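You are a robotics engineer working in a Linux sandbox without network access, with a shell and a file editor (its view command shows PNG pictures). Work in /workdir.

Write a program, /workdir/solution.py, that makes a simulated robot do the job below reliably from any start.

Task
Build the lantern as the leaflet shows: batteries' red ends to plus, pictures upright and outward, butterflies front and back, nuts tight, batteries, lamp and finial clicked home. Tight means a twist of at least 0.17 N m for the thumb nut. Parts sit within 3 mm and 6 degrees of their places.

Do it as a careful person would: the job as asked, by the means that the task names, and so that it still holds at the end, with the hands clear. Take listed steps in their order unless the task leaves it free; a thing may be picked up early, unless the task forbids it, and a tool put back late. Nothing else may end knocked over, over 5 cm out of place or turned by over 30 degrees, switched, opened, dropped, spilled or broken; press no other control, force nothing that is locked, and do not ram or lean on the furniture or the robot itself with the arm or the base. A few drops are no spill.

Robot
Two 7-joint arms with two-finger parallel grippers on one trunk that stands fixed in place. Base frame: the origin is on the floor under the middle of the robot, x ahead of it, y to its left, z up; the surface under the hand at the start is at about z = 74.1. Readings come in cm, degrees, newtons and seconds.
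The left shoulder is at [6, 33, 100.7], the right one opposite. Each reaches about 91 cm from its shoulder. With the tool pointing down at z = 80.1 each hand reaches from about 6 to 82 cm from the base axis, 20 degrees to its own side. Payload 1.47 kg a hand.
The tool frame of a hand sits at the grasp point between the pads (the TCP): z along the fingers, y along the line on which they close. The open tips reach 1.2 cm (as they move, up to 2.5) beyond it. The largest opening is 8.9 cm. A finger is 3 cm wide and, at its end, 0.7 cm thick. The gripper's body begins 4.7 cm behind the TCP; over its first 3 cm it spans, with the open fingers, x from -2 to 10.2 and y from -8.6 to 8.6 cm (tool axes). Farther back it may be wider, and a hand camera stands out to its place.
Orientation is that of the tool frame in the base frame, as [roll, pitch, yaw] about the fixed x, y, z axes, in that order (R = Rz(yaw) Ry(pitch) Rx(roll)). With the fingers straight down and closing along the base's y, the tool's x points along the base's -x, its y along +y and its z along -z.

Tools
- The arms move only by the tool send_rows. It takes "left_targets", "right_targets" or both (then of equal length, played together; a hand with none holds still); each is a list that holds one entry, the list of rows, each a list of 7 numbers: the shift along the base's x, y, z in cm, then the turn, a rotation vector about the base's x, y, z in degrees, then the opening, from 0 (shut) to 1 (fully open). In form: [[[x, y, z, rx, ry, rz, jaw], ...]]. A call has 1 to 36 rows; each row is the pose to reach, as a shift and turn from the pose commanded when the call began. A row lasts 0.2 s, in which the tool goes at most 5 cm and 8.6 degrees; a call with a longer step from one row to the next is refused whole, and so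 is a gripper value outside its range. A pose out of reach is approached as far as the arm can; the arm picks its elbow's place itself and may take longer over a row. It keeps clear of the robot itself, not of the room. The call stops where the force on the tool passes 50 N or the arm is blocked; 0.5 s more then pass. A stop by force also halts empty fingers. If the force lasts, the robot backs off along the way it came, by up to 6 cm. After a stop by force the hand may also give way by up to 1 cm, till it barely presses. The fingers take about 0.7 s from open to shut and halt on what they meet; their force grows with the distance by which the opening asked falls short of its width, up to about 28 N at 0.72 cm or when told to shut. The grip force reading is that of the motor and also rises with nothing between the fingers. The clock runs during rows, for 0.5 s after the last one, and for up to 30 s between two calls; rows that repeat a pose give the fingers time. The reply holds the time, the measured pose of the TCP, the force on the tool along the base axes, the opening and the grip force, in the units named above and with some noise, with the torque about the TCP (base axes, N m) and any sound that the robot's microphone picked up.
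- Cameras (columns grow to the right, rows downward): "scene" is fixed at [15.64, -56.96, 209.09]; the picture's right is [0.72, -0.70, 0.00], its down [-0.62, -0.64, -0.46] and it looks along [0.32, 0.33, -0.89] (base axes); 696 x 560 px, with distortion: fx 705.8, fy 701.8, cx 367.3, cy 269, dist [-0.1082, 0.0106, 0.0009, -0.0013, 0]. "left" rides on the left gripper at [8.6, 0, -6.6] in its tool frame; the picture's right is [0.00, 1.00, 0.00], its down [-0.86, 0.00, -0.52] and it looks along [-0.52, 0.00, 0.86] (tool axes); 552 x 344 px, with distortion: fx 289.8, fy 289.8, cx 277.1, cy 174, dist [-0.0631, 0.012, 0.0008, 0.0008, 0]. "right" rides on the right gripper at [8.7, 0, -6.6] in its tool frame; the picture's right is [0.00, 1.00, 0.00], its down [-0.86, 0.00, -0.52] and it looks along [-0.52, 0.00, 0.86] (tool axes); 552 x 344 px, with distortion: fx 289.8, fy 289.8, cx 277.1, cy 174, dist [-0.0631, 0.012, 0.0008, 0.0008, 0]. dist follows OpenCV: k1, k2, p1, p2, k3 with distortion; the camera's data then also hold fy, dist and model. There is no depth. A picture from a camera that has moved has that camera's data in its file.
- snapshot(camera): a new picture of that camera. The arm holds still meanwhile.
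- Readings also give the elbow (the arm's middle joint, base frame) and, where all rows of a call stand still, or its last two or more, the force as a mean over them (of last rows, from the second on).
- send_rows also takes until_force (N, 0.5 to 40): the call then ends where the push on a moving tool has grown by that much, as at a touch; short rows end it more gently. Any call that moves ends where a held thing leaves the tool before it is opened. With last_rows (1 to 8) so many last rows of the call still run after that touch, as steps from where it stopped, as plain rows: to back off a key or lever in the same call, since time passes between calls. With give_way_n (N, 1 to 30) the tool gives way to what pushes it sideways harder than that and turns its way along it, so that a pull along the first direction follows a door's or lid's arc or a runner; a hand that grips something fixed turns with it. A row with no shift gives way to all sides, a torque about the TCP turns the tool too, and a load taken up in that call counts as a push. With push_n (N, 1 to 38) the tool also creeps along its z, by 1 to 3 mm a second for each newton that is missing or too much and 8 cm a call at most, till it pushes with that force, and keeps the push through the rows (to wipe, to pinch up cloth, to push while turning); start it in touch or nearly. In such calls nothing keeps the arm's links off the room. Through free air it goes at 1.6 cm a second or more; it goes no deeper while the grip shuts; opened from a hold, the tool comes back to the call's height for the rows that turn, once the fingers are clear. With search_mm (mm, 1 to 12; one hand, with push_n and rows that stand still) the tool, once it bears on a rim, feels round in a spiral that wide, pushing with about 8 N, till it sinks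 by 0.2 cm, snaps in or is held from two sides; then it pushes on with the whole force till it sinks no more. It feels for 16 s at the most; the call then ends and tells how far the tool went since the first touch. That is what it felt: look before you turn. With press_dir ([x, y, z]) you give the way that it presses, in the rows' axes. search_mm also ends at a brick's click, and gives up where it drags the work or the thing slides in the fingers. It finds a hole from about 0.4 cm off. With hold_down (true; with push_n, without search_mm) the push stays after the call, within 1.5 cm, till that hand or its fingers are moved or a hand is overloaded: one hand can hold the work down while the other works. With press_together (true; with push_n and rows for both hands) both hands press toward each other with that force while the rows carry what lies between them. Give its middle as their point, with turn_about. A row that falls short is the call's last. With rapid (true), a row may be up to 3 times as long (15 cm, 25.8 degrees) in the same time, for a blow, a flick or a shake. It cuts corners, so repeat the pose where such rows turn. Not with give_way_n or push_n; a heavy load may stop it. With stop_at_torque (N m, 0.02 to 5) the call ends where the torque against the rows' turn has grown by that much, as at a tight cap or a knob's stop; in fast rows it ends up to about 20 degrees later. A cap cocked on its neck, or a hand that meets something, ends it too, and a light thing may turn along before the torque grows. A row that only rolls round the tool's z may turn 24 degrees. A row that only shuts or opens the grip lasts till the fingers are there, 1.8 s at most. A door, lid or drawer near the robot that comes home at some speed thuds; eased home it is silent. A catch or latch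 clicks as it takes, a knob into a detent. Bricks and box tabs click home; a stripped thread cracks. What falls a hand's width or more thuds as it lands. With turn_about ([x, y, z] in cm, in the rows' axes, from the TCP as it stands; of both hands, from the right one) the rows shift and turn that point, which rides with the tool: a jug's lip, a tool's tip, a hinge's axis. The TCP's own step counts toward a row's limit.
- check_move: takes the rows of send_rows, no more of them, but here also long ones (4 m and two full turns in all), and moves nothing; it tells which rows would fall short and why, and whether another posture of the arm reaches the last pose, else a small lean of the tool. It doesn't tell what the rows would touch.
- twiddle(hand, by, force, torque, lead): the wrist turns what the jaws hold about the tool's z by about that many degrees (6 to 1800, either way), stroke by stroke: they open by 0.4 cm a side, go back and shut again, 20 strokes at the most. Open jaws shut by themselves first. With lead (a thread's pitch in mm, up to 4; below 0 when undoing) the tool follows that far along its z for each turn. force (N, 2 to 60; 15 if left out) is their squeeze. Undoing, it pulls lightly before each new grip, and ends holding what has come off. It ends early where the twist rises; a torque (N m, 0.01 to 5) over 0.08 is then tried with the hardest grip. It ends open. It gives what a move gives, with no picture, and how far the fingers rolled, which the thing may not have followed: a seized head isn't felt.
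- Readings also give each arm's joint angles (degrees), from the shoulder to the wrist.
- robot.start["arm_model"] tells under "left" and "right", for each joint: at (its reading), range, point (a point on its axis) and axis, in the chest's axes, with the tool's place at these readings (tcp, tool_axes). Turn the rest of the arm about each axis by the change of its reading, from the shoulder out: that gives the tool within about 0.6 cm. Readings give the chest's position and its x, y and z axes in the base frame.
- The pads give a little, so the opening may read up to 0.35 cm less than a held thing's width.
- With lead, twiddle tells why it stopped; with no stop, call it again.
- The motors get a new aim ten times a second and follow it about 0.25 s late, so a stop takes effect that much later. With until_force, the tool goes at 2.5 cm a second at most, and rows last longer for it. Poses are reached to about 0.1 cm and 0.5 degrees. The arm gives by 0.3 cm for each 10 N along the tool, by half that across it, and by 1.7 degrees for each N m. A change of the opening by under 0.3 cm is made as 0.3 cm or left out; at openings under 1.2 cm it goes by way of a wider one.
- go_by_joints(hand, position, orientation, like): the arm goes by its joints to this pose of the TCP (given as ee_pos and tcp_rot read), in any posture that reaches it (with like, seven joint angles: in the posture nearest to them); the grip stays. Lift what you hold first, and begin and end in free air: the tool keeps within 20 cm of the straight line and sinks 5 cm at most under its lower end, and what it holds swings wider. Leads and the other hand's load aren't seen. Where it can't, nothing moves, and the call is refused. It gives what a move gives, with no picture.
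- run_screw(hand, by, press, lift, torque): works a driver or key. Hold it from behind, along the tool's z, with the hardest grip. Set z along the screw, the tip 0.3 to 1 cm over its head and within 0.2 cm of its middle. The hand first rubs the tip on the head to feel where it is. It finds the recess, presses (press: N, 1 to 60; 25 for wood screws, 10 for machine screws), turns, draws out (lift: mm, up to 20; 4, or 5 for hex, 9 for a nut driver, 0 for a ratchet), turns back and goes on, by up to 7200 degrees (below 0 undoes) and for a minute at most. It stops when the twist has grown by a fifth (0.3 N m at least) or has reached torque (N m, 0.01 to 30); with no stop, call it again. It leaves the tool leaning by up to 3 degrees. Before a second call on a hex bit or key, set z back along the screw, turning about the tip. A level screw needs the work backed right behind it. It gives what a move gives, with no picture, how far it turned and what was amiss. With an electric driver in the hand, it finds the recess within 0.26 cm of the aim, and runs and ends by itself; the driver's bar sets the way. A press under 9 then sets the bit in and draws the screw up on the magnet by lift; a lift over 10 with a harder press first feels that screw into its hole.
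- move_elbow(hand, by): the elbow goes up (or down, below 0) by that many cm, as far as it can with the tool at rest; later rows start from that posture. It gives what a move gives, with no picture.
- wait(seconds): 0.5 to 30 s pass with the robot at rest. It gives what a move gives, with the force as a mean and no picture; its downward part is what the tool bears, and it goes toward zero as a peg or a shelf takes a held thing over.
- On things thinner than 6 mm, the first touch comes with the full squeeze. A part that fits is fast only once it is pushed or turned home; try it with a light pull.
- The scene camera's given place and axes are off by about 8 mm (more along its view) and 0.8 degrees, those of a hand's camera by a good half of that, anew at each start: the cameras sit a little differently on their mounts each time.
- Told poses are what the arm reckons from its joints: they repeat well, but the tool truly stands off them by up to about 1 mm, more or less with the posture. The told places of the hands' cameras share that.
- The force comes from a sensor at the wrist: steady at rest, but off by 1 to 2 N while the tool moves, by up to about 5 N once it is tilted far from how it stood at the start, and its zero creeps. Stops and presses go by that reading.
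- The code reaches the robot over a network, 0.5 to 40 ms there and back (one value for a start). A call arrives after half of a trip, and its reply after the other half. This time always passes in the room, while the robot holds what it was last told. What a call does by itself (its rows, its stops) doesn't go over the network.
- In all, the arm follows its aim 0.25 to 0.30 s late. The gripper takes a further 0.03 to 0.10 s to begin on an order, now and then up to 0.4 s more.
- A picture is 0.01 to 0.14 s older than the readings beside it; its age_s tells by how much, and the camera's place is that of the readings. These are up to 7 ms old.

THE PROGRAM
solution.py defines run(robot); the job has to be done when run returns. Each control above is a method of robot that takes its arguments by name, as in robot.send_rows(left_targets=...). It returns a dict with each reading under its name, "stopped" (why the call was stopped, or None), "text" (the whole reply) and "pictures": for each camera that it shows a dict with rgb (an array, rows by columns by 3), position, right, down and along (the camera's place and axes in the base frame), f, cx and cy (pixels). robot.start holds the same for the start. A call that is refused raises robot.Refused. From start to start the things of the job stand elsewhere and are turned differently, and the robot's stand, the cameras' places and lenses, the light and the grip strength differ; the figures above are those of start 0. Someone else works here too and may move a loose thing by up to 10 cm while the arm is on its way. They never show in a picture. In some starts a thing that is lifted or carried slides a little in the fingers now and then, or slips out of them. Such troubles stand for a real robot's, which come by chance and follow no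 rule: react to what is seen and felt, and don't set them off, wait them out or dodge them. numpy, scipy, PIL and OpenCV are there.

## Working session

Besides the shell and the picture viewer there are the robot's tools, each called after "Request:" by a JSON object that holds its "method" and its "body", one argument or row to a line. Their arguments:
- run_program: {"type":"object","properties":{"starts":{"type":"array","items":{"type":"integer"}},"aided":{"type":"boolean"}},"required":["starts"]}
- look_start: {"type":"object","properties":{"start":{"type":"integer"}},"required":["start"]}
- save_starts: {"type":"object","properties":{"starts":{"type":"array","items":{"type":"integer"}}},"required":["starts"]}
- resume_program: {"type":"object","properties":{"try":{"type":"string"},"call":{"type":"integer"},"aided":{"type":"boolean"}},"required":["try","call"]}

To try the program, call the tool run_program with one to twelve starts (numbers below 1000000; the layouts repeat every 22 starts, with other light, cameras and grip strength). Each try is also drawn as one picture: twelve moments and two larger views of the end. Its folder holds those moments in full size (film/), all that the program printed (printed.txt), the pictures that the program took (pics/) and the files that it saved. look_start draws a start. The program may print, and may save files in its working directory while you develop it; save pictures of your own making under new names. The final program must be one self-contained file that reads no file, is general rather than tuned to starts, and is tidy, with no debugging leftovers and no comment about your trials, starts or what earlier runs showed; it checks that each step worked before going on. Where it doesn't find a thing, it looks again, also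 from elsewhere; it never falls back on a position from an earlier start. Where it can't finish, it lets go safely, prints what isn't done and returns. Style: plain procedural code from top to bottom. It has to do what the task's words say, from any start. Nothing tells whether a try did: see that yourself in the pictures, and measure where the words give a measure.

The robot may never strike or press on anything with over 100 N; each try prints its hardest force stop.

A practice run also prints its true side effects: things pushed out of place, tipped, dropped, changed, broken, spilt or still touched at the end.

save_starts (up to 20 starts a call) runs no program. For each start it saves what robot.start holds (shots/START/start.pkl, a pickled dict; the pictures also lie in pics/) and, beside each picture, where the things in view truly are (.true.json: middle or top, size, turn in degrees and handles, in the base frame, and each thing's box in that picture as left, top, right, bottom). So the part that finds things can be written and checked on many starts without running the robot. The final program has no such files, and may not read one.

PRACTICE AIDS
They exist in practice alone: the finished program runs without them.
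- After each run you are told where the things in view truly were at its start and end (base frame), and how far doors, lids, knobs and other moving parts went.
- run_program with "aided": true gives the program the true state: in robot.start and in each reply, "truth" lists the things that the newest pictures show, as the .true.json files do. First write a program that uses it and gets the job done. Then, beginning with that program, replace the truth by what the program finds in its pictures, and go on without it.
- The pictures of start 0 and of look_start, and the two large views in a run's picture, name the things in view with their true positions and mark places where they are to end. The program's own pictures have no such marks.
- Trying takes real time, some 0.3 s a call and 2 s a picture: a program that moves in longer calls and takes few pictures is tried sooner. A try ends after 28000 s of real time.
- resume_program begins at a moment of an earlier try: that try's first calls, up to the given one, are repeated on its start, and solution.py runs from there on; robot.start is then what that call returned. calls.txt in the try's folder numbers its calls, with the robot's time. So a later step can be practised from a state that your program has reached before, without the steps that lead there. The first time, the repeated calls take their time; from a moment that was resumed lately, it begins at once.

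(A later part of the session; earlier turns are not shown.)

```bash
cd /workdir && cat src/40_plan.py src/45_arm.py
```

```text
# ---------------------------------------------------------------- planning
# The "shop" is a dict with the robot and its last reply, the arms, the table's height, the things that were found
# (kind, pose and, once built in, the seat in the base's frame) and the low clutter that is not part of the kit.

def tool_at(position, yaw, pitch=0.0):
    """The tool pointing down with its camera looking towards yaw, and pitched that way."""
    return shift(*position) @ turn(Z, yaw) @ turn(Y, 180 - pitch)


def tilt(tool):
    return 180 - lean(tool)


def hand_boxes(narrow, wide):
    """The room that the hand takes at openings from narrow to wide, as boxes (x0, x1, y0, y1, z0, z1) for y >= 0."""
    tip, half = tip_depth(narrow), wide / 2
    return np.array([[-1.55, 1.55, narrow / 2, half + 0.75, -3, tip], [-0.8, 0.8, half, half + 1.45, -3, tip - 1],
                     [-1.5, 1.5, half, half + 2.5, -5, tip - 3.5], [-1.3, 1.3, half, min(half + 5.1, 8.6), -10, tip - 5.3],
                     [-2.2, 3.2, -1, 5.3, -15, -4.6], [-3.8, 3.8, -1, 5.3, -15, -7.9], [-5.6, 0, -1, 2, -12, -8.2],
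                     [0, 10.8, -1, 1.6, -12, -6.5], [-5.5, 5.5, -1, 5.5, -28, -14]])


def gap_to_boxes(points, boxes):
    if not len(points):
        return 99.0
    return np.maximum(boxes[:, ::2, None] - points.T, points.T - boxes[:, 1::2, None]).max(axis=1).min()


def hand_gap(tool, boxes, points):
    """The hand's distance from the nearest of the points."""
    local = apply(inverse(tool), points)
    local[:, 1] = np.abs(local[:, 1])
    return gap_to_boxes(local[(local[:, 1] < 13) & (np.abs(local[:, 0] - 2) < 13) & (local[:, 2] < 7)], boxes)


def body_height(tool, boxes):
    """The height of the lowest corner of the hand, leaving out the fingers."""
    spans = boxes[2:].reshape(-1, 3, 2) * tool[2, :3, None]
    return tool[2, 3] + np.min(spans[:, 0].min(axis=1) - np.abs(spans[:, 1, 1]) + spans[:, 2].min(axis=1))


def load_gap(kind, pose, points):
    cloud = cloud_of(KINDS[kind]["shape"])
    return gap_to_boxes(apply(inverse(pose), points), np.c_[cloud.min(axis=0), cloud.max(axis=0)].reshape(1, 6))


def forearm_gap(arm, joints, points):
    places = arm_shape(arm, joints)[0]
    links = np.r_[np.linspace(places[3], places[4], 6), places[5:]]
    near = points[points[:, 2] > links[:, 2].min() - 12]
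    return length(near[:, None] - links).min() - 6.5 if len(near) else 99.0


def obstacles(shop, *left_out):
    return np.concatenate([shop["clutter"]] + [points_of(thing) for thing in others_than(shop, *left_out)])


def others_than(shop, *left_out):
    return [thing for thing in shop["things"] if not any(thing is other for other in left_out)]


def posture_for(arm, tool, points):
    """The most relaxed posture that reaches a pose with the wrist off the trunk and the forearm off the points. As
    there may be walls, the arm stays about within the robot's width unless the tool itself is farther out."""
    for joints in postures(arm, tool)[:12:2]:
        places = arm_shape(arm, joints)[0]
        narrow = np.abs(places[:4, 1]).max() < 46 and np.abs(places[4:, 1]).max() < max(44, abs(tool[1, 3]) + 6)
        if narrow and places[4:, 0].min() > 19 and forearm_gap(arm, joints, points) > 2:
            return joints
    return None


def pose_cost(shop, hand, tool, boxes, points):
    """How awkward and how tight a pose of the hand is; infinite where it cannot be taken."""
    gap = hand_gap(tool, boxes, points)
    if gap < 0.05 or body_height(tool, boxes) < shop["table"] + 0.8:
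        return np.inf
    joints = posture_for(shop[hand], tool, points)
    return np.inf if joints is None else 0.4 * strain(joints) + 1.5 / (min(gap, 3) + 0.2)


def grasps(part):
    """The ways to pinch a part as it lies, the plainest first: each with the tool in the part's frame as "grip"."""
    floor, found = points_of(part)[:, 2].min(), []
    for pinch, width, deepest in KINDS[part["kind"]]["pinches"]:
        pose = part["pose"] @ pinch
        if tilt(pose) < 56 and abs(pose[2, 1]) < 0.15:
            room = [(pose[2, 3] - floor - 0.14 - (1.55 - aside) * abs(pose[2, 0])) / -pose[2, 2] for aside in (0, 0.6, 1.2)]
            choice = next((i for i in (0, 1) if room[i] > 0.7 * deepest), 2)
            depth = min(room[choice], deepest)
            if depth > 0.2:
                found.append({"grip": pinch @ shift(0.6 * choice * np.sign(pose[2, 0]), 0, depth - tip_depth(width)),
                              "width": width, "depth": depth, "cost": tilt(pose) / 10 + choice + width / 3})
    return sorted(found, key=lambda grasp: grasp["cost"])


def opening_for(width):
    return min(width + 1.6, FULL_OPENING)


def backed_off(tool, distance):
    """Where the hand comes from on its way to a grasp."""
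    return shift(*distance * unit(0.7 * Z - tool[:3, 2])) @ tool


def best_plan(shop, part, goals, short=0.0, lead=3.0, most_tilt=56, hands=HANDS):
    """The cheapest hand, grasp and goal pose with which a part can be taken and set down, or None. The hand lets go
    when the part is short of its goal by short, and comes down the last stretch, lead, in a straight line."""
    points, best = obstacles(shop, part), {"cost": np.inf}
    for grasp, hand in itertools.product(grasps(part), hands):
        cost, width = grasp["cost"] + 0.5 * shop[hand]["parked"], grasp["width"]
        tool, boxes = part["pose"] @ grasp["grip"], hand_boxes(width, opening_for(width))
        options = [goal for goal in goals if tilt(goal @ grasp["grip"]) < most_tilt]
        if cost + 1 > best["cost"] or not options:
            continue
        cost += pose_cost(shop, hand, tool, boxes, points)
        if cost + 0.5 >= best["cost"] or any(pose_cost(shop, hand, backed_off(tool, d), boxes, points) == np.inf for d in (3, 7)):
            continue
        boxes = hand_boxes(width, min(width + LETTING_GO, FULL_OPENING))
        for goal in options:
            tool = goal @ grasp["grip"]
            total = cost + tilt(tool) / 20 + pose_cost(shop, hand, shift(z=short) @ tool, boxes, points)
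            if total < best["cost"] and pose_cost(shop, hand, shift(z=lead) @ tool, boxes, points) < np.inf:
                best = {**grasp, "cost": total, "hand": hand, "goal": goal}
    return best if best["cost"] < np.inf else None


def free_places(shop, part, radius):
    """Places on the table with nothing else within radius, the handiest for both arms first."""
    points = obstacles(shop, part)[::2, :2]
    places = np.array(list(itertools.product(np.arange(28, 60, 2), np.arange(-30, 31, 2), [shop["table"]])))
    gaps = np.array([length(points - place[:2]).min() for place in places]) - radius
    costs = length(places[:, :2] - [41, 0]) - 1.5 * np.minimum(gaps, 5)
    return [place for place, gap in zip(places[np.argsort(costs)], gaps[np.argsort(costs)]) if gap > 0]


# ---------------------------------------------------------------- moving the arms
# A step that goes wrong raises RuntimeError, and the job then looks again and tries anew.

FULL_OPENING = 8.88
LETTING_GO = 0.5


def tool_of(shop, hand):
    tool = shift(*shop["reply"][hand + "_ee_pos"])
    tool[:3, :3] = Rotation.from_euler("xyz", shop["reply"][hand + "_tcp_rot"], degrees=True).as_matrix()
    return tool


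def opening_of(shop, hand):
    return shop["reply"][hand + "_opening"]


def send(shop, hand, steps, **options):
    """Plays rows of shifts and turns with the grip as it is set. Returns whether they ran to their end."""
    rows = [[*map(float, step), shop[hand]["jaw"]] for step in steps]
    shop["reply"] = shop["robot"].send_rows(**{hand + "_targets": [rows]}, **options)
    return not shop["reply"]["stopped"] and "out of reach" not in shop["reply"]["text"]


def move(shop, hand, target, speed=14.0, **options):
    """Moves the tool in a straight line. Returns whether it got there."""
    while True:
        step = step_between(tool_of(shop, hand), target)
        count = int(max(length(step[:3]) / (0.2 * speed), length(step[3:]) / 7)) + 1
        arrived = send(shop, hand, [step * row / count for row in range(1, min(count, 36) + 1)], **options)
        if count <= 36 or not arrived:
            return arrived


def lift(shop, hand, height, speed=10.0, **options):
    return move(shop, hand, shift(z=height) @ tool_of(shop, hand), speed, **options)


def set_opening(shop, hand, opening):
    shop[hand]["jaw"] = min(opening / FULL_OPENING, 1.0)
    send(shop, hand, [np.zeros(6)])


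def look(shop, hand):
    picture = shop["robot"].snapshot(camera=hand)["pictures"][hand]
    return make_view(picture, tool_of(shop, hand), opening_of(shop, hand), shop[hand]["eye"])


def require(condition, trouble):
    if not condition:
        raise RuntimeError(trouble)


def holding(shop, hand):
    load = shop[hand]["load"]
    return load is not None and abs(opening_of(shop, hand) + 0.1 - load["width"]) < 0.45


def free_gap(shop, hand, tool, points):
    """How far the hand and its load are from the points when the tool is at a pose."""
    opening, load = opening_of(shop, hand), shop[hand]["load"]
    gap = hand_gap(tool, hand_boxes(opening, max(opening, shop[hand]["jaw"] * FULL_OPENING)), points)
    return min(gap, load_gap(load["part"]["kind"], tool @ inverse(load["grip"]), points)) if load else gap


def raised(shop, hand, tool, level, points):
    """A pose at least as high as level from which a straight, free line leads down to tool, or None."""
    rise = max(level - tool[2, 3], 0)
    inward = unit((shop[hand]["points"][0] - tool[:3, 3]) * [1, 1, 0])
    enough = min(free_gap(shop, hand, tool, points) - 0.05, 0.8)
    for slope in (0, 0.25, 0.6, 1.2):
        way = [shift(*(Z + slope * inward) * height) @ tool for height in np.linspace(rise, 0, int(rise / 1.5) + 1, endpoint=False)]
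        if posture_for(shop[hand], way[0], points) is not None and all(free_gap(shop, hand, pose, points) > enough for pose in way):
            return way[0]
    return None


def swing_is_free(shop, hand, start, end, points):
    """Whether the arm keeps well off the points and the table while its joints go evenly from start to end."""
    load = shop[hand]["load"]
    for joints in np.linspace(start, end, int(np.abs(end - start).max() / 5) + 8):
        tool = arm_shape(shop[hand], joints)[1]
        lowest = min(body_height(tool, hand_boxes(0, FULL_OPENING)), tool[2, 3] - 3)
        if load:
            lowest = min(lowest, points_of({**load["part"], "pose": tool @ inverse(load["grip"])})[:, 2].min())
        if min(lowest - shop["table"], free_gap(shop, hand, tool, points), forearm_gap(shop[hand], joints, points)) < 2.5:
            return False
    return True


def travel(shop, hand, target):
    """Takes the tool up, across and down to a pose in free air, no higher than is needed to keep clear."""
    arm, points = shop[hand], obstacles(shop, shop[hand]["load"] and shop[hand]["load"]["part"])
    arm["parked"] = False
    for level in shop["table"] + np.arange(0, 50, 5):
        up, over = [raised(shop, hand, tool, level, points) for tool in (tool_of(shop, hand), target)]
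        if up is None or over is None:
            continue
        starts, end = postures(arm, up), posture_for(arm, over, points)
        start = starts[np.argmin(length(starts - shop["reply"][hand + "_joint angles"]))]
        if swing_is_free(shop, hand, start, end, points):
            if up[2, 3] > tool_of(shop, hand)[2, 3] + 0.3:
                require(move(shop, hand, up), "the hand was stopped on its way up")
            try:
                shop["reply"] = shop["robot"].go_by_joints(
                    hand=hand, position=over[:3, 3].tolist(), like=end.tolist(),
                    orientation=Rotation.from_matrix(over[:3, :3]).as_euler("xyz", degrees=True).tolist())
            except shop["robot"].Refused:
                continue
            require(not shop["reply"]["stopped"], "the hand was stopped on its way across")
            require(over[2, 3] < target[2, 3] + 0.01 or move(shop, hand, target), "the hand was stopped on its way down")
            return
    raise RuntimeError("no free way was found")


def park(shop, hand):
    side = 1 if hand == "left" else -1
    if not shop[hand]["parked"]:
        travel(shop, hand, tool_at([36, 40 * side, 106], 60 * side))
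        shop[hand]["parked"] = True


def go_to(shop, hand, target):
    """Travels with one hand, once the other is out of the way."""
    park(shop, HANDS[hand == "left"])
    travel(shop, hand, target)
```

```bash
cd /workdir && cat src/50_look.py src/60_job.py; cat dev/mk.sh dev/wrap.py dev/ed.py
```

```text
# ---------------------------------------------------------------- looking round

TABLE_MIDDLE, TABLE_REACH = (62, -10), (38, 58)
SURVEY = ((-5, 36, -10), (-5, 58, 0), (18, 59, 0), (38, 59, 0), (42, 40, -10), (18, 36, -10))


def survey_views(shop, pitched=0):
    """Pictures of the whole table by both hands, from places given by bearing and distance from the shoulder."""
    views = []
    for hand, side in (("left", -1), ("right", 1)):
        set_opening(shop, hand, FULL_OPENING)
        for bearing, distance, pitch in SURVEY:
            position = shop[hand]["points"][0] + apply(turn(Z, side * bearing), [distance, 0, 4])
            go_to(shop, hand, tool_at(position, side * (bearing - 20), pitch + pitched))
            views.append(look(shop, hand))
    return views


def viewpoints(shop, hand, point, distance):
    """Poses, well apart, from which a hand's camera looks at a point from a distance: the handiest first."""
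    points, boxes, chosen = obstacles(shop), hand_boxes(0, FULL_OPENING), []
    tools = [tool_at(point, yaw, pitch) @ shift(0.52 * distance - 8.6, 0, 6.6 - 0.86 * distance)
             for yaw in range(0, 360, 30) for pitch in (-10, 5, 20)]
    tools = [tool for tool in tools if abs(tool[1, 3]) < max(38, abs(point[1]))]
    costs = [tilt(tool) / 10 + pose_cost(shop, hand, tool, boxes, points) for tool in tools]
    for index in np.argsort(costs):
        tool = tools[index]
        if costs[index] < np.inf and hand_gap(tool, boxes, points) > 3 and all(tool[:3, 1] @ other[:3, 1] < 0.3 for other in chosen):
            chosen.append(tool)
    return chosen


def views_of(shop, hand, point, count, distance=28):
    views = []
    if not shop[hand]["load"]:
        set_opening(shop, hand, FULL_OPENING)
    for tool in viewpoints(shop, hand, point, distance)[:count]:
        go_to(shop, hand, tool)
        views.append(look(shop, hand))
    return views


def place_base(shop, pose):
    """Notes where the base stands, with all that is built on it."""
    pose = shift(*pose[:3, 3]) @ turn(Z, heading(pose[:3, 0]))
    for thing in built(shop):
        thing["pose"] = pose @ thing["seat"]


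def built(shop):
    return [thing for thing in shop["things"] if thing["seat"] is not None]


def loose(shop, *kinds):
    return [thing for thing in shop["things"] if thing["seat"] is None and thing["kind"] in kinds]


def calibrate_on_base(shop, hands, earlier_views, count):
    """Has each hand look at the base from several sides, which gives its camera's mount and the table's height."""
    heights = []
    for hand in hands:
        views = views_of(shop, hand, shop["base"]["pose"][:3, 3] + 3 * Z, count, 26)
        views += [view for view in earlier_views if view["mount"] is shop[hand]["eye"]["mount"]]
        place_base(shop, plus_side(views, calibrate(views, calibrate(views, shop["base"]["pose"]))))
        heights.append(shop["base"]["pose"][2, 3])
    shop["table"] = np.mean(heights)


def find_missing(shop, views, kinds, middle, reach, levels=(0,)):
    """Adds to the shop's things those of the given kinds that are not known and show in the views."""
    for kind in kinds:
        missing = KINDS[kind]["count"] - sum(thing["kind"] == kind for thing in shop["things"])
        panels = [thing["pose"] for thing in loose(shop, "butterfly", "tulip")]
        if missing and kind == "rack" and len(panels) == 4:
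            centre = np.mean(panels, axis=0)
            pose = shift(*centre[:2, 3], shop["table"]) @ turn(Z, heading(centre[:, 0]))
            shop["things"].append(examined(views, kind, pose, shop["things"]))
        elif missing and kind != "rack":
            middles = [[*middle[:2], shop["table"] + level] for level in levels]
            shop["things"] += find(views, kind, middles, reach, shop["things"], missing)


def find_clutter(shop, views):
    """Points on whatever else lies on the table, and beyond its edge."""
    grid = np.stack(np.meshgrid(np.arange(18.0, 80), np.arange(-44.0, 52), [shop["table"] + 0.6]), -1)[:, :, 0]
    covered = cv2.morphologyEx(np.uint8(colour_map(views, "bare", grid) < 0.25), cv2.MORPH_OPEN, np.ones((3, 3), np.uint8))
    known = np.concatenate([points_of(thing)[::3, :2] for thing in shop["things"]])
    points = np.array([point for point in grid[covered > 0] if length(known - point[:2]).min() > 2]).reshape(-1, 3)
    shop["clutter"] = np.r_[points, points + Z]


def survey(shop):
    views = survey_views(shop)
    for hand in HANDS:
        own = [view for view in views if view["mount"] is shop[hand]["eye"]["mount"]]
        shop[hand]["eye"]["table"][:] = np.median([view["image"][::8, ::8] for view in own], axis=(0, 1, 2))
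        calibrate(own)
        calibrate(own)
    shop["things"] = find(views, "base", [[*TABLE_MIDDLE, shop["table"]]], TABLE_REACH, [], 1, 0.6)
    require(shop["things"], "the base was not found")
    shop["base"] = shop["things"][0]
    shop["base"]["seat"], shop["table"] = np.eye(4), shop["base"]["pose"][2, 3]
    find_missing(shop, views, ["leaflet"], TABLE_MIDDLE, TABLE_REACH)
    calibrate_on_base(shop, HANDS[::-1], views, 2)
    shop["things"] = [shop["base"]]
    find_missing(shop, views, KINDS, TABLE_MIDDLE, TABLE_REACH)
    find_clutter(shop, views)


def search(shop, hand, kind, around=None):
    """Looks for a missing part: first round a point, if there is one, then over the whole table."""
    wanted = len(loose(shop, kind)) + 1
    if around is not None:
        views = views_of(shop, hand, [*around[:2], shop["table"] + 2], 2, 32)
        if views:
            find_missing(shop, views, [kind], around, (18, 18), (0, PLATE_TOP))
    for pitched in (0, 8):
        if len(loose(shop, kind)) < wanted:
            find_missing(shop, survey_views(shop, pitched), [kind], TABLE_MIDDLE, TABLE_REACH, (0, PLATE_TOP))
    require(len(loose(shop, kind)) >= wanted, f"the {kind} was not found")


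def lantern_fit(shop, view, things, spread):
    """The shift and turn of the base, in its own frame, that lay some of the built things on a view, and the support."""
    base = shop["base"]["pose"]
    sights = [(view, visible_edges(view, *screens_of([thing])[0], screens_of(others_than(shop, thing)))) for thing in things]
    seats = [thing["seat"] for thing, sight in zip(things, sights) if len(sight[1]) > 5]
    if not seats:
        return np.eye(4), 0.0
    before = inverse(camera_of(view)) @ base
    step, support = fit([sight for sight in sights if len(sight[1]) > 5], lambda step: before @ from_step(step) @ seats, spread)
    return from_step(step), support


# ---------------------------------------------------------------- handling parts

def take(shop, part, plan):
    """Picks a part up, looking at it twice on the way. Returns False if it turns out to lie elsewhere."""
    hand, kind, planned = plan["hand"], part["kind"], part["pose"]
    set_opening(shop, hand, FULL_OPENING)
    go_to(shop, hand, backed_off(planned @ plan["grip"], 7))
    views = [look(shop, hand)]
    part.update(examined(views, kind, planned, others_than(shop, part)))
    if part["quality"] < LEAST_SUPPORT:
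        shop["things"] = others_than(shop, part)
        search(shop, hand, kind, planned[:3, 3])
        return False
    if length(step_between(planned, part["pose"]) / [1, 1, 1, 10, 10, 10]) > 1.2:
        return False
    tool = part["pose"] @ plan["grip"]
    shop[hand]["jaw"] = opening_for(plan["width"]) / FULL_OPENING
    require(move(shop, hand, backed_off(tool, 2 * plan["depth"] + 1.5), 6), "the hand met something on its way")
    pose, support = fit_pose([look(shop, hand)], KINDS[kind]["shape"], part["pose"], [0.15, 0.15, 0.03, 0, 0, 2], screens_of(others_than(shop, part)))
    note("near", kind, part["quality"], support, step_between(part["pose"], pose))
    part["pose"] = pose
    if support < LEAST_SUPPORT:
        return False
    tool = part["pose"] @ plan["grip"]
    move(shop, hand, tool, 2.5, until_force=6)
    require(length(step_between(tool_of(shop, hand), tool)[:3]) < 0.25, f"the fingers met something beside the {kind}")
    set_opening(shop, hand, 0)
    shop[hand]["load"] = {**plan, "part": part}
    require(holding(shop, hand), f"the fingers missed the {kind}")
    lift(shop, hand, 3, 6)
    require(holding(shop, hand), f"the {kind} slipped out")
    return True


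def measure_load(shop, hand, view):
    """Finds how the part lies in the fingers."""
    load, tool = shop[hand]["load"], view["tool"]
    part = load["part"]
    require(holding(shop, hand), f"the {part['kind']} slipped out")
    pivot = tool @ shift(z=tip_depth(load["width"]) - load["depth"])
    was = tool @ inverse(load["grip"])
    part["pose"], support = fit_pose([view], KINDS[part["kind"]]["shape"], was, [0.15, 0.04, 0.1, 0.3, 1.5, 1.5], pivot=pivot)
    note("load", part["kind"], support, step_between(np.eye(4), inverse(pivot) @ part["pose"] @ inverse(was) @ pivot))
    load["grip"] = inverse(part["pose"]) @ tool


def measure_lantern(shop, view):
    change, support = lantern_fit(shop, view, built(shop), [0.25, 0.25, 0.1, 0, 0, 1.5])
    note("lantern", support, step_between(np.eye(4), change))
    require(support > 0.2, "the lantern is not where it was")
    place_base(shop, shop["base"]["pose"] @ change)


def let_go(shop, hand, rise):
    load = shop[hand]["load"]
    load["part"]["pose"] = tool_of(shop, hand) @ inverse(load["grip"])
    set_opening(shop, hand, load["width"] + LETTING_GO)
    shop[hand]["load"] = None
    lift(shop, hand, rise)


def set_down(shop, hand, goal):
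    """Puts the load on the table."""
    load = shop[hand]["load"]
    go_to(shop, hand, shift(z=3) @ goal @ load["grip"])
    measure_load(shop, hand, look(shop, hand))
    move(shop, hand, shift(z=0.6) @ goal @ load["grip"], 2.5, until_force=8)
    lift(shop, hand, -1.2, 0.8, until_force=4)
    let_go(shop, hand, 4)
    load["part"]["pose"] = goal


def centre_base(shop):
    """Stands the base where both hands reach all four sides of it, with a corner towards the robot."""
    base = shop["base"]
    for _ in range(4):
        place = free_places(shop, base, 11)[0]
        goals = [shift(*place) @ turn(Z, 45 + side) for side in SQUARE]
        goal = min(goals, key=lambda goal: abs(step_between(base["pose"], goal)[5]))
        if length(step_between(base["pose"], goal) / [4, 4, 4, 15, 15, 15]) < 1:
            return
        plan = best_plan(shop, base, [goal]) or best_plan(shop, base, goals)
        require(plan, "the base cannot be moved")
        hand = plan["hand"]
        shop[hand]["jaw"] = opening_for(plan["width"]) / FULL_OPENING
        go_to(shop, hand, shift(z=13) @ base["pose"] @ plan["grip"])
        measure_lantern(shop, look(shop, hand))
        move(shop, hand, shift(z=4) @ base["pose"] @ plan["grip"], 6)
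        require(move(shop, hand, base["pose"] @ plan["grip"], 2.5, until_force=8), "the fingers met something on the base")
        set_opening(shop, hand, 0)
        shop[hand]["load"] = {**plan, "part": base}
        require(holding(shop, hand), "the fingers missed the base")
        lift(shop, hand, 3, 6)
        set_down(shop, hand, plan["goal"])
        lift(shop, hand, 10)
        measure_lantern(shop, look(shop, hand))
        calibrate_on_base(shop, [hand, HANDS[hand == "left"]], [], 3)


# ---------------------------------------------------------------- the leaflet's steps

def steps():
    """For each part in the leaflet's order: its seat in the base's frame, the turns about its z that do as well, the
    heights over the seat at which it is lined up, and what carries it."""
    def step(kind, seat, turns, heights, carrier, **more):
        return {"kind": kind, "seat": seat, "turns": turns, "heights": heights, "carrier": carrier, "short": 0, **more}
    sides = (("butterfly", 0), ("tulip", 90), ("butterfly", 180), ("tulip", 270))
    return ([step("battery", shift(0, y, 2.75) @ turn(Y, 90), [0], (13, 2.2), "base", click=0.7) for y in (-1.4, 1.4)]
            + [step("lamp", shift(z=PLATE_TOP), (0, 180), (13, 2.8), "base", click=4.8),
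               step("shade", shift(z=4.06), ROUND, (11, 3.5), "lamp")]
            + [step("post", shift(x, y, 1.5), SQUARE, (13.5,), "base") for x, y in RODS]
            + [step(kind, turn(Z, side) @ shift(0, -4.6, PLATE_TOP), [0], (13, 9.9), "post", short=4) for kind, side in sides]
            + [step("frame", shift(z=10.7), SQUARE, (4.5,), "base")]
            + [step("nut", shift(x, y, 11.7), ROUND, (6, 2.4), "base", most_tilt=3) for x, y in RODS]
            + [step("roof", shift(z=11.1), ROUND, (5,), "frame"),
               step("finial", shift(z=15.1), ROUND, (6, 2.4), "roof", click=3.3)])


def relay(shop, part):
    """Sets a part down nearer, or on another face, so that it can be taken the way its seat needs."""
    radius = length(np.ptp(cloud_of(KINDS[part["kind"]]["shape"]), axis=0)) / 2 + 3
    for (rest, _, _), place in itertools.product(KINDS[part["kind"]]["rests"], free_places(shop, part, radius)[:40:8]):
        plan = best_plan(shop, part, [shift(*place) @ turn(Z, yaw) @ rest for yaw in range(0, 360, 30)])
        if plan:
            if take(shop, part, plan):
                set_down(shop, plan["hand"], plan["goal"])
            return
    raise RuntimeError(f"the {part['kind']} cannot be reached")


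def line_up(shop, hand, step, seat):
    """Brings the load over its seat, measuring both in the same pictures on the way down."""
    load = shop[hand]["load"]

    def over(height):
        return shift(z=height) @ shop["base"]["pose"] @ seat @ load["grip"]
    go_to(shop, hand, over(step["heights"][0]))
    for height in (*step["heights"][1:], step["heights"][-1]):
        view = look(shop, hand)
        measure_load(shop, hand, view)
        measure_lantern(shop, view)
        if step["carrier"] != "base":
            carriers = [thing for thing in built(shop) if thing["kind"] == step["carrier"]]
            change, support = lantern_fit(shop, view, carriers, [0.08, 0.08, 0, 0, 0, 0])
            note("carrier", support, change[:2, 3])
        require(move(shop, hand, over(height), 6), "the hand was stopped over the seat")


def height_over(shop, hand, seat):
    return (tool_of(shop, hand) @ inverse(shop[hand]["load"]["grip"]) - shop["base"]["pose"] @ seat)[2, 3]


def build_in(shop, step):
    kind = step["kind"]
    if not loose(shop, kind):
        search(shop, None, kind)
    part = min(loose(shop, kind), key=lambda thing: length(thing["pose"][:2, 3]))
    goals = [shop["base"]["pose"] @ step["seat"] @ turn(Z, angle) for angle in step["turns"]]
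    plan = best_plan(shop, part, goals, step["short"], step["heights"][0], step.get("most_tilt", 56))
    if not plan:
        relay(shop, part)
        return False
    hand, seat = plan["hand"], inverse(shop["base"]["pose"]) @ plan["goal"]
    note("plan", kind, hand, plan["cost"], tilt(part["pose"] @ plan["grip"]), plan["width"])
    if not take(shop, part, plan):
        return False
    line_up(shop, hand, step, seat)
    if step["short"]:
        lift(shop, hand, step["short"] - height_over(shop, hand, seat), 2, until_force=6)
    elif lift(shop, hand, 0.6 - height_over(shop, hand, seat), 2, until_force=6):
        lift(shop, hand, -1.2, 0.8, until_force=5)
    note("touch", kind, height_over(shop, hand, seat))
    if "click" in step:
        for force in (12, 22, 30, 38):
            send(shop, hand, [np.zeros(6)] * 5, push_n=force, press_dir=[0, 0, -1])
            note("pushed", force, height_over(shop, hand, seat))
            if "click" in shop["reply"]["text"]:
                break
    if kind == "nut":
        shop["reply"] = shop["robot"].twiddle(hand=hand, by=1800, force=25, torque=0.22, lead=2)
        note("twiddled", height_over(shop, hand, seat))
    let_go(shop, hand, 8 if step["heights"][0] < 10 or kind in ("post", "butterfly", "tulip") else 13)
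    part["seat"] = seat
    part["pose"] = shop["base"]["pose"] @ seat
    view = look(shop, hand)
    measure_lantern(shop, view)
    pose, support = fit_pose([view], KINDS[kind]["shape"], part["pose"], [0.1, 0.1, 0.3, 1, 1, 2], screens_of(others_than(shop, part)))
    note("seated", kind, support, step_between(part["pose"], pose))
    return True


def run(robot):
    shop = {"robot": robot, "reply": robot.start, "things": [], "clutter": np.zeros((0, 3)), "table": 74.1}
    for hand in HANDS:
        shop[hand] = {**read_arm(robot.start, hand), "jaw": 1.0, "load": None, "parked": False,
                      "eye": {"mount": np.eye(4), "table": np.ones(3, np.float32)}}
        shop["reply"] = robot.move_elbow(hand=hand, by=12)
    survey(shop)
    centre_base(shop)
    build(shop, steps())


def build(shop, todo):
    while todo:
        checkpoint(shop, todo)
        require(any(build_in(shop, todo[0]) for _ in range(5)), "too many attempts")
        todo.pop(0)
#!/bin/bash
# dev/mk.sh            -> dev solution.py ; dev/mk.sh RUN STEP -> resume version (prints call number)
cd /workdir; cat src/*.py dev/wrap.py > solution.py
if [ -n "$1" ]; then python - "$@" <<'P'
import sys,pickle,base64,zlib
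b=open(f'runs/{sys.argv[1]}/state{sys.argv[2]}.pkl','rb').read();print('call',pickle.loads(b)[0])
open('solution.py','a').write(f"import base64,zlib\nRESUME=({sys.argv[2]},pickle.loads(zlib.decompress(base64.b64decode({base64.b64encode(zlib.compress(b))!r}))))\n")
P
fi
[ -n "$3" ] && cat "$3" >> solution.py
python -m py_compile solution.py


# ---- development wrapper
import pickle, time, traceback, os
np.set_printoptions(precision=2, suppress=True, linewidth=220)
DEV = dict(n=0, log=[], truth=None, t=0)
def fmt(a):
    if isinstance(a, str): return a
    try: return str(np.round(np.array(a, float), 2).tolist()).replace(', ', ' ')
    except Exception: return str(a)
def note(*a): print(f"#{DEV['n']} t{DEV['t']:.0f}", *map(fmt, a))
def checkpoint(shop, todo):
    note('=== STEP', len(steps()) - len(todo), todo[0]['kind'] if todo else 'end', 'cpu', time.process_time())
    pickle.dump((DEV['n'], {k: v for k, v in shop.items() if k not in ('robot', 'reply')}, {k: v for k, v in shop['reply'].items() if k != 'pictures'}), open(f'state{len(steps()) - len(todo)}.pkl', 'wb'))
class Spy:
    def __init__(s, r): s.r = r; s.start = r.start; s.Refused = r.Refused
    def __getattr__(s, name):
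        def call(**kw):
            try: r = getattr(s.r, name)(**kw)
            except s.Refused as e:
                DEV['log'].append((name, kw, str(e))); note('REFUSED', name, str(e)[:200]); raise
            DEV['n'] += 1; DEV['t'] = r.get('time_s', DEV['t']); q = dict(r)
            q['pictures'] = {c: {**p, 'rgb': cv2.imencode('.png', np.asarray(p['rgb']))[1]} for c, p in (r.get('pictures') or {}).items()}
            DEV['log'].append((name, kw, q))
            if name == 'snapshot': DEV['truth'] = r.get('truth')
            else:
                h = kw.get('hand') or ('left' if 'left_targets' in kw else 'right')
                extra = [l for l in r['text'].split('\n') if not l.startswith(('left_', 'right_', 'chest', 'time_s')) and 'joints allow' not in l]
                opts = {k: v for k, v in kw.items() if k not in ('hand', 'like', 'position', 'orientation') and not k.endswith('targets')}
                if h + '_ee_pos' in r: print(f"   .{DEV['n']} {name[:4]} {h[0]}", opts or '', fmt(r[h + '_ee_pos']), 'F', fmt(r[h + '_force']), 'T', fmt(r[h + '_wrist_torque']), 'o', r[h + '_opening'], *extra)
            return r
        return call
real_run = run
def run(robot):
    try:
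        if RESUME:
            k, (n, shop, _) = RESUME; shop['robot'] = Spy(robot); shop['reply'] = _; DEV['n'] = n
            resumed(shop, k)
        else: real_run(Spy(robot))
    except Exception: print(traceback.format_exc()[-700:])
    finally:
        pickle.dump(({k: v for k, v in robot.start.items() if k != 'pictures'}, DEV['log']), open('log.pkl', 'wb')); note('END cpu', time.process_time())
def resumed(shop, k): build(shop, steps()[k:])
RESUME = None
def sub(f,a,b):
    import glob
    f=glob.glob('/workdir/src/'+f+'*')[0];s=open(f).read();assert a in s,(f,a);open(f,'w').write(s.replace(a,b))
def func(f,name,new):
    import glob,re
    f=glob.glob('/workdir/src/'+f+'*')[0];s=open(f).read();a=s.index('def '+name+'(');m=re.search(r'\n\n\n\S',s[a:]);b=a+m.start()+1 if m else len(s)
    open(f,'w').write(s[:a]+new.strip('\n')+'\n'+s[b:] if new else s[:a]+s[b+2:])
```

Request:
{"method": "run_program", "body": {
  "starts": [14],
  "aided": true
}}

```text
start 14: the program ran to its end; ended at 253 s after 171 calls; force stops 0; side effects: none; picture: runs/012_start14/film.png
truly, at the start (base frame, cm): lantern base middle [52.7, -3.2, 79.5], turned 104.0 degrees; amber shade middle [63.3, -38.6, 75.7], turned 136.0 degrees; grooved post middle [53.6, 20.6, 77.7], turned -79.0 degrees; grooved post middle [51.8, 28.4, 77.7], turned -119.0 degrees; grooved post middle [64.4, 26.2, 77.7], turned -56.0 degrees; grooved post middle [60.1, 29.6, 77.7], turned -81.0 degrees; butterfly panel middle [71.3, 5.3, 78.0], turned -76.0 degrees; tulip panel middle [68.7, 15.5, 78.0], turned -76.0 degrees; butterfly panel middle [75.1, 17.2, 78.0], turned -76.0 degrees; tulip panel middle [77.7, 6.9, 78.0], turned -76.0 degrees; top frame middle [69.6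, -12.9, 73.6], turned -100.0 degrees; lantern roof middle [76.1, -41.3, 75.6], turned 108.0 degrees; battery middle [49.8, -17.5, 73.8], turned 35.0 degrees; battery middle [62.7, 35.6, 73.8], turned -116.0 degrees; lamp unit middle [36.1, -21.7, 75.5], turned -135.0 degrees; thumb nut middle [66.6, -24.8, 73.8], turned -88.0 degrees
truly, at the end (base frame, cm): lantern base middle [42.1, 0.2, 79.5], turned 135.0 degrees; amber shade middle [68.1, -31.5, 75.7], turned 84.0 degrees; grooved post middle [53.6, 20.6, 77.7], turned -79.0 degrees; grooved post middle [64.4, 26.2, 77.7], turned -56.0 degrees; grooved post middle [60.1, 29.6, 77.7], turned -81.0 degrees; butterfly panel middle [71.3, 5.3, 78.0], turned -76.0 degrees; tulip panel middle [68.7, 15.5, 78.0], turned -76.0 degrees; butterfly panel middle [75.1, 17.2, 78.0], turned -76.0 degrees; tulip panel middle [77.7, 6.9, 78.0], turned -76.0 degrees; top frame middle [69.6, -12.9, 73.6], turned -100.0 degrees; lantern roof middle [76.1, -41.3, 75.6], turned 108.0 degrees; lamp unit middle [42.1, 0.2, 77.3], turned -45.0 degrees; thumb nut middle [66.6, -24.8, 73.8], turned -88.0 degrees; thumb nut middle [52.8, -28.4, 73.8], turned -121.0 degrees; thumb nut middle [48.6, -36.5, 73.8], turned -107.0 degrees; thumb nut middle [58.0, -31.5, 73.8], turned -103.0 degrees
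215 seated lamp 0.84 [0.02 0.03 0.09 0.2 -0.03 -0.02]
#148 t215 === STEP 3.0 shade cpu 21.21
#148 t215 plan shade right 3.17 0.15 3.2
   .149 send r  [35.98 -40.04 105.99] F [-0.1 0.0 -0.2] T [0.0 -0.01 0.0] o 8.87
   .150 go_b l  [36.0 39.98 106.04] F [0.2 0.4 0.1] T [-0.06 0.03 -0.01] o 2.87
   .151 go_b r  [63.43 -38.65 85.55] F [-0.1 -0.1 -0.3] T [0.02 -0.02 0.01] o 8.87
   .153 send r  [63.28 -38.57 82.6] F [0.0 0.0 0.1] T [0.0 -0.01 0.01] o 4.81
#154 t226 near shade 0.79 0.02 [-0.21 -0.03 -0.0 0.0 -0.0 0.05]
#154 t226 plan shade right 2.71 0.46 3.2
   .155 send r  [63.27 -38.59 82.59] F [0.1 -0.2 -0.2] T [0.03 0.01 0.01] o 8.87
   .156 go_b r  [63.05 -38.65 85.64] F [-0.4 -0.2 -0.1] T [0.02 -0.06 0.01] o 8.87
   .158 send r  [63.04 -38.65 85.59] F [-0.2 0.1 -0.2] T [-0.02 -0.04 0.0] o 8.87
   .159 go_b r  [68.0 -30.15 95.21] F [-0.2 -0.3 -0.1] T [0.04 -0.03 0.0] o 8.87
   .161 go_b r  [59.43 -36.59 97.1] F [0.2 -0.6 -0.2] T [0.09 0.03 0.0] o 8.87
#162 t240 plan shade right 2.68 0.23 3.2
   .163 send r  [59.44 -36.61 97.08] F [0.0 -0.3 -0.2] T [0.04 0.0 0.0] o 8.87
   .164 go_b r  [67.6 -31.55 85.45] F [-0.8 -0.1 -0.5] T [0.02 -0.1 0.01] o 8.87
   .166 send r  [67.58 -31.51 82.52] F [-0.1 -0.4 -0.2] T [0.06 -0.01 0.0] o 4.84
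#167 t245 near shade 0.8 0.75 [0.03 0.08 -0.01 -0.0 -0.0 -0.01]
   .168 send r {'until_force': 6} [67.59 -31.51 78.59] F [-0.2 -0.3 -0.2] T [0.05 -0.02 0.01] o 4.84
   .169 send r  [67.59 -31.48 78.61] F [-0.2 -0.3 -0.2] T [0.03 -0.03 0.0] o 3.19
   .170 send r  [67.61 -31.45 81.63] F [-0.2 -0.1 -0.5] T [0.01 -0.02 0.0] o 3.19
   .171 send r  [67.56 -31.47 98.03] F [0.0 -0.2 -0.6] T [0.03 0.01 0.01] o 0.0 heard: thud stopped in row 6 (right hand): the held thing left the tool; the commanded pose is now the measured one
      ~~~~~~~~^^^^^^^^^^^^^^^
  File "solution.py", line 1262, in build_in
    line_up(shop, hand, step, seat)
    ~~~~~~~^^^^^^^^^^^^^^^^^^^^^^^^
  File "solution.py", line 1232, in line_up
    go_to(shop, hand, over(step["heights"][0]))
    ~~~~~^^^^^^^^^^^^^^^^^^^^^^^^^^^^^^^^^^^^^^
  File "solution.py", line 959, in go_to
    travel(shop, hand, target)
    ~~~~~~^^^^^^^^^^^^^^^^^^^^
  File "solution.py", line 936, in travel
    require(move(shop, hand, up), "the hand was stopped on its way up")
    ~~~~~~~^^^^^^^^^^^^^^^^^^^^^^^^^^^^^^^^^^^^^^^^^^^^^^^^^^^^^^^^^^^^
  File "solution.py", line 884, in require
    raise RuntimeError(trouble)
RuntimeError: the hand was stopped on its way up

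#171 t254 END cpu 26.49
```

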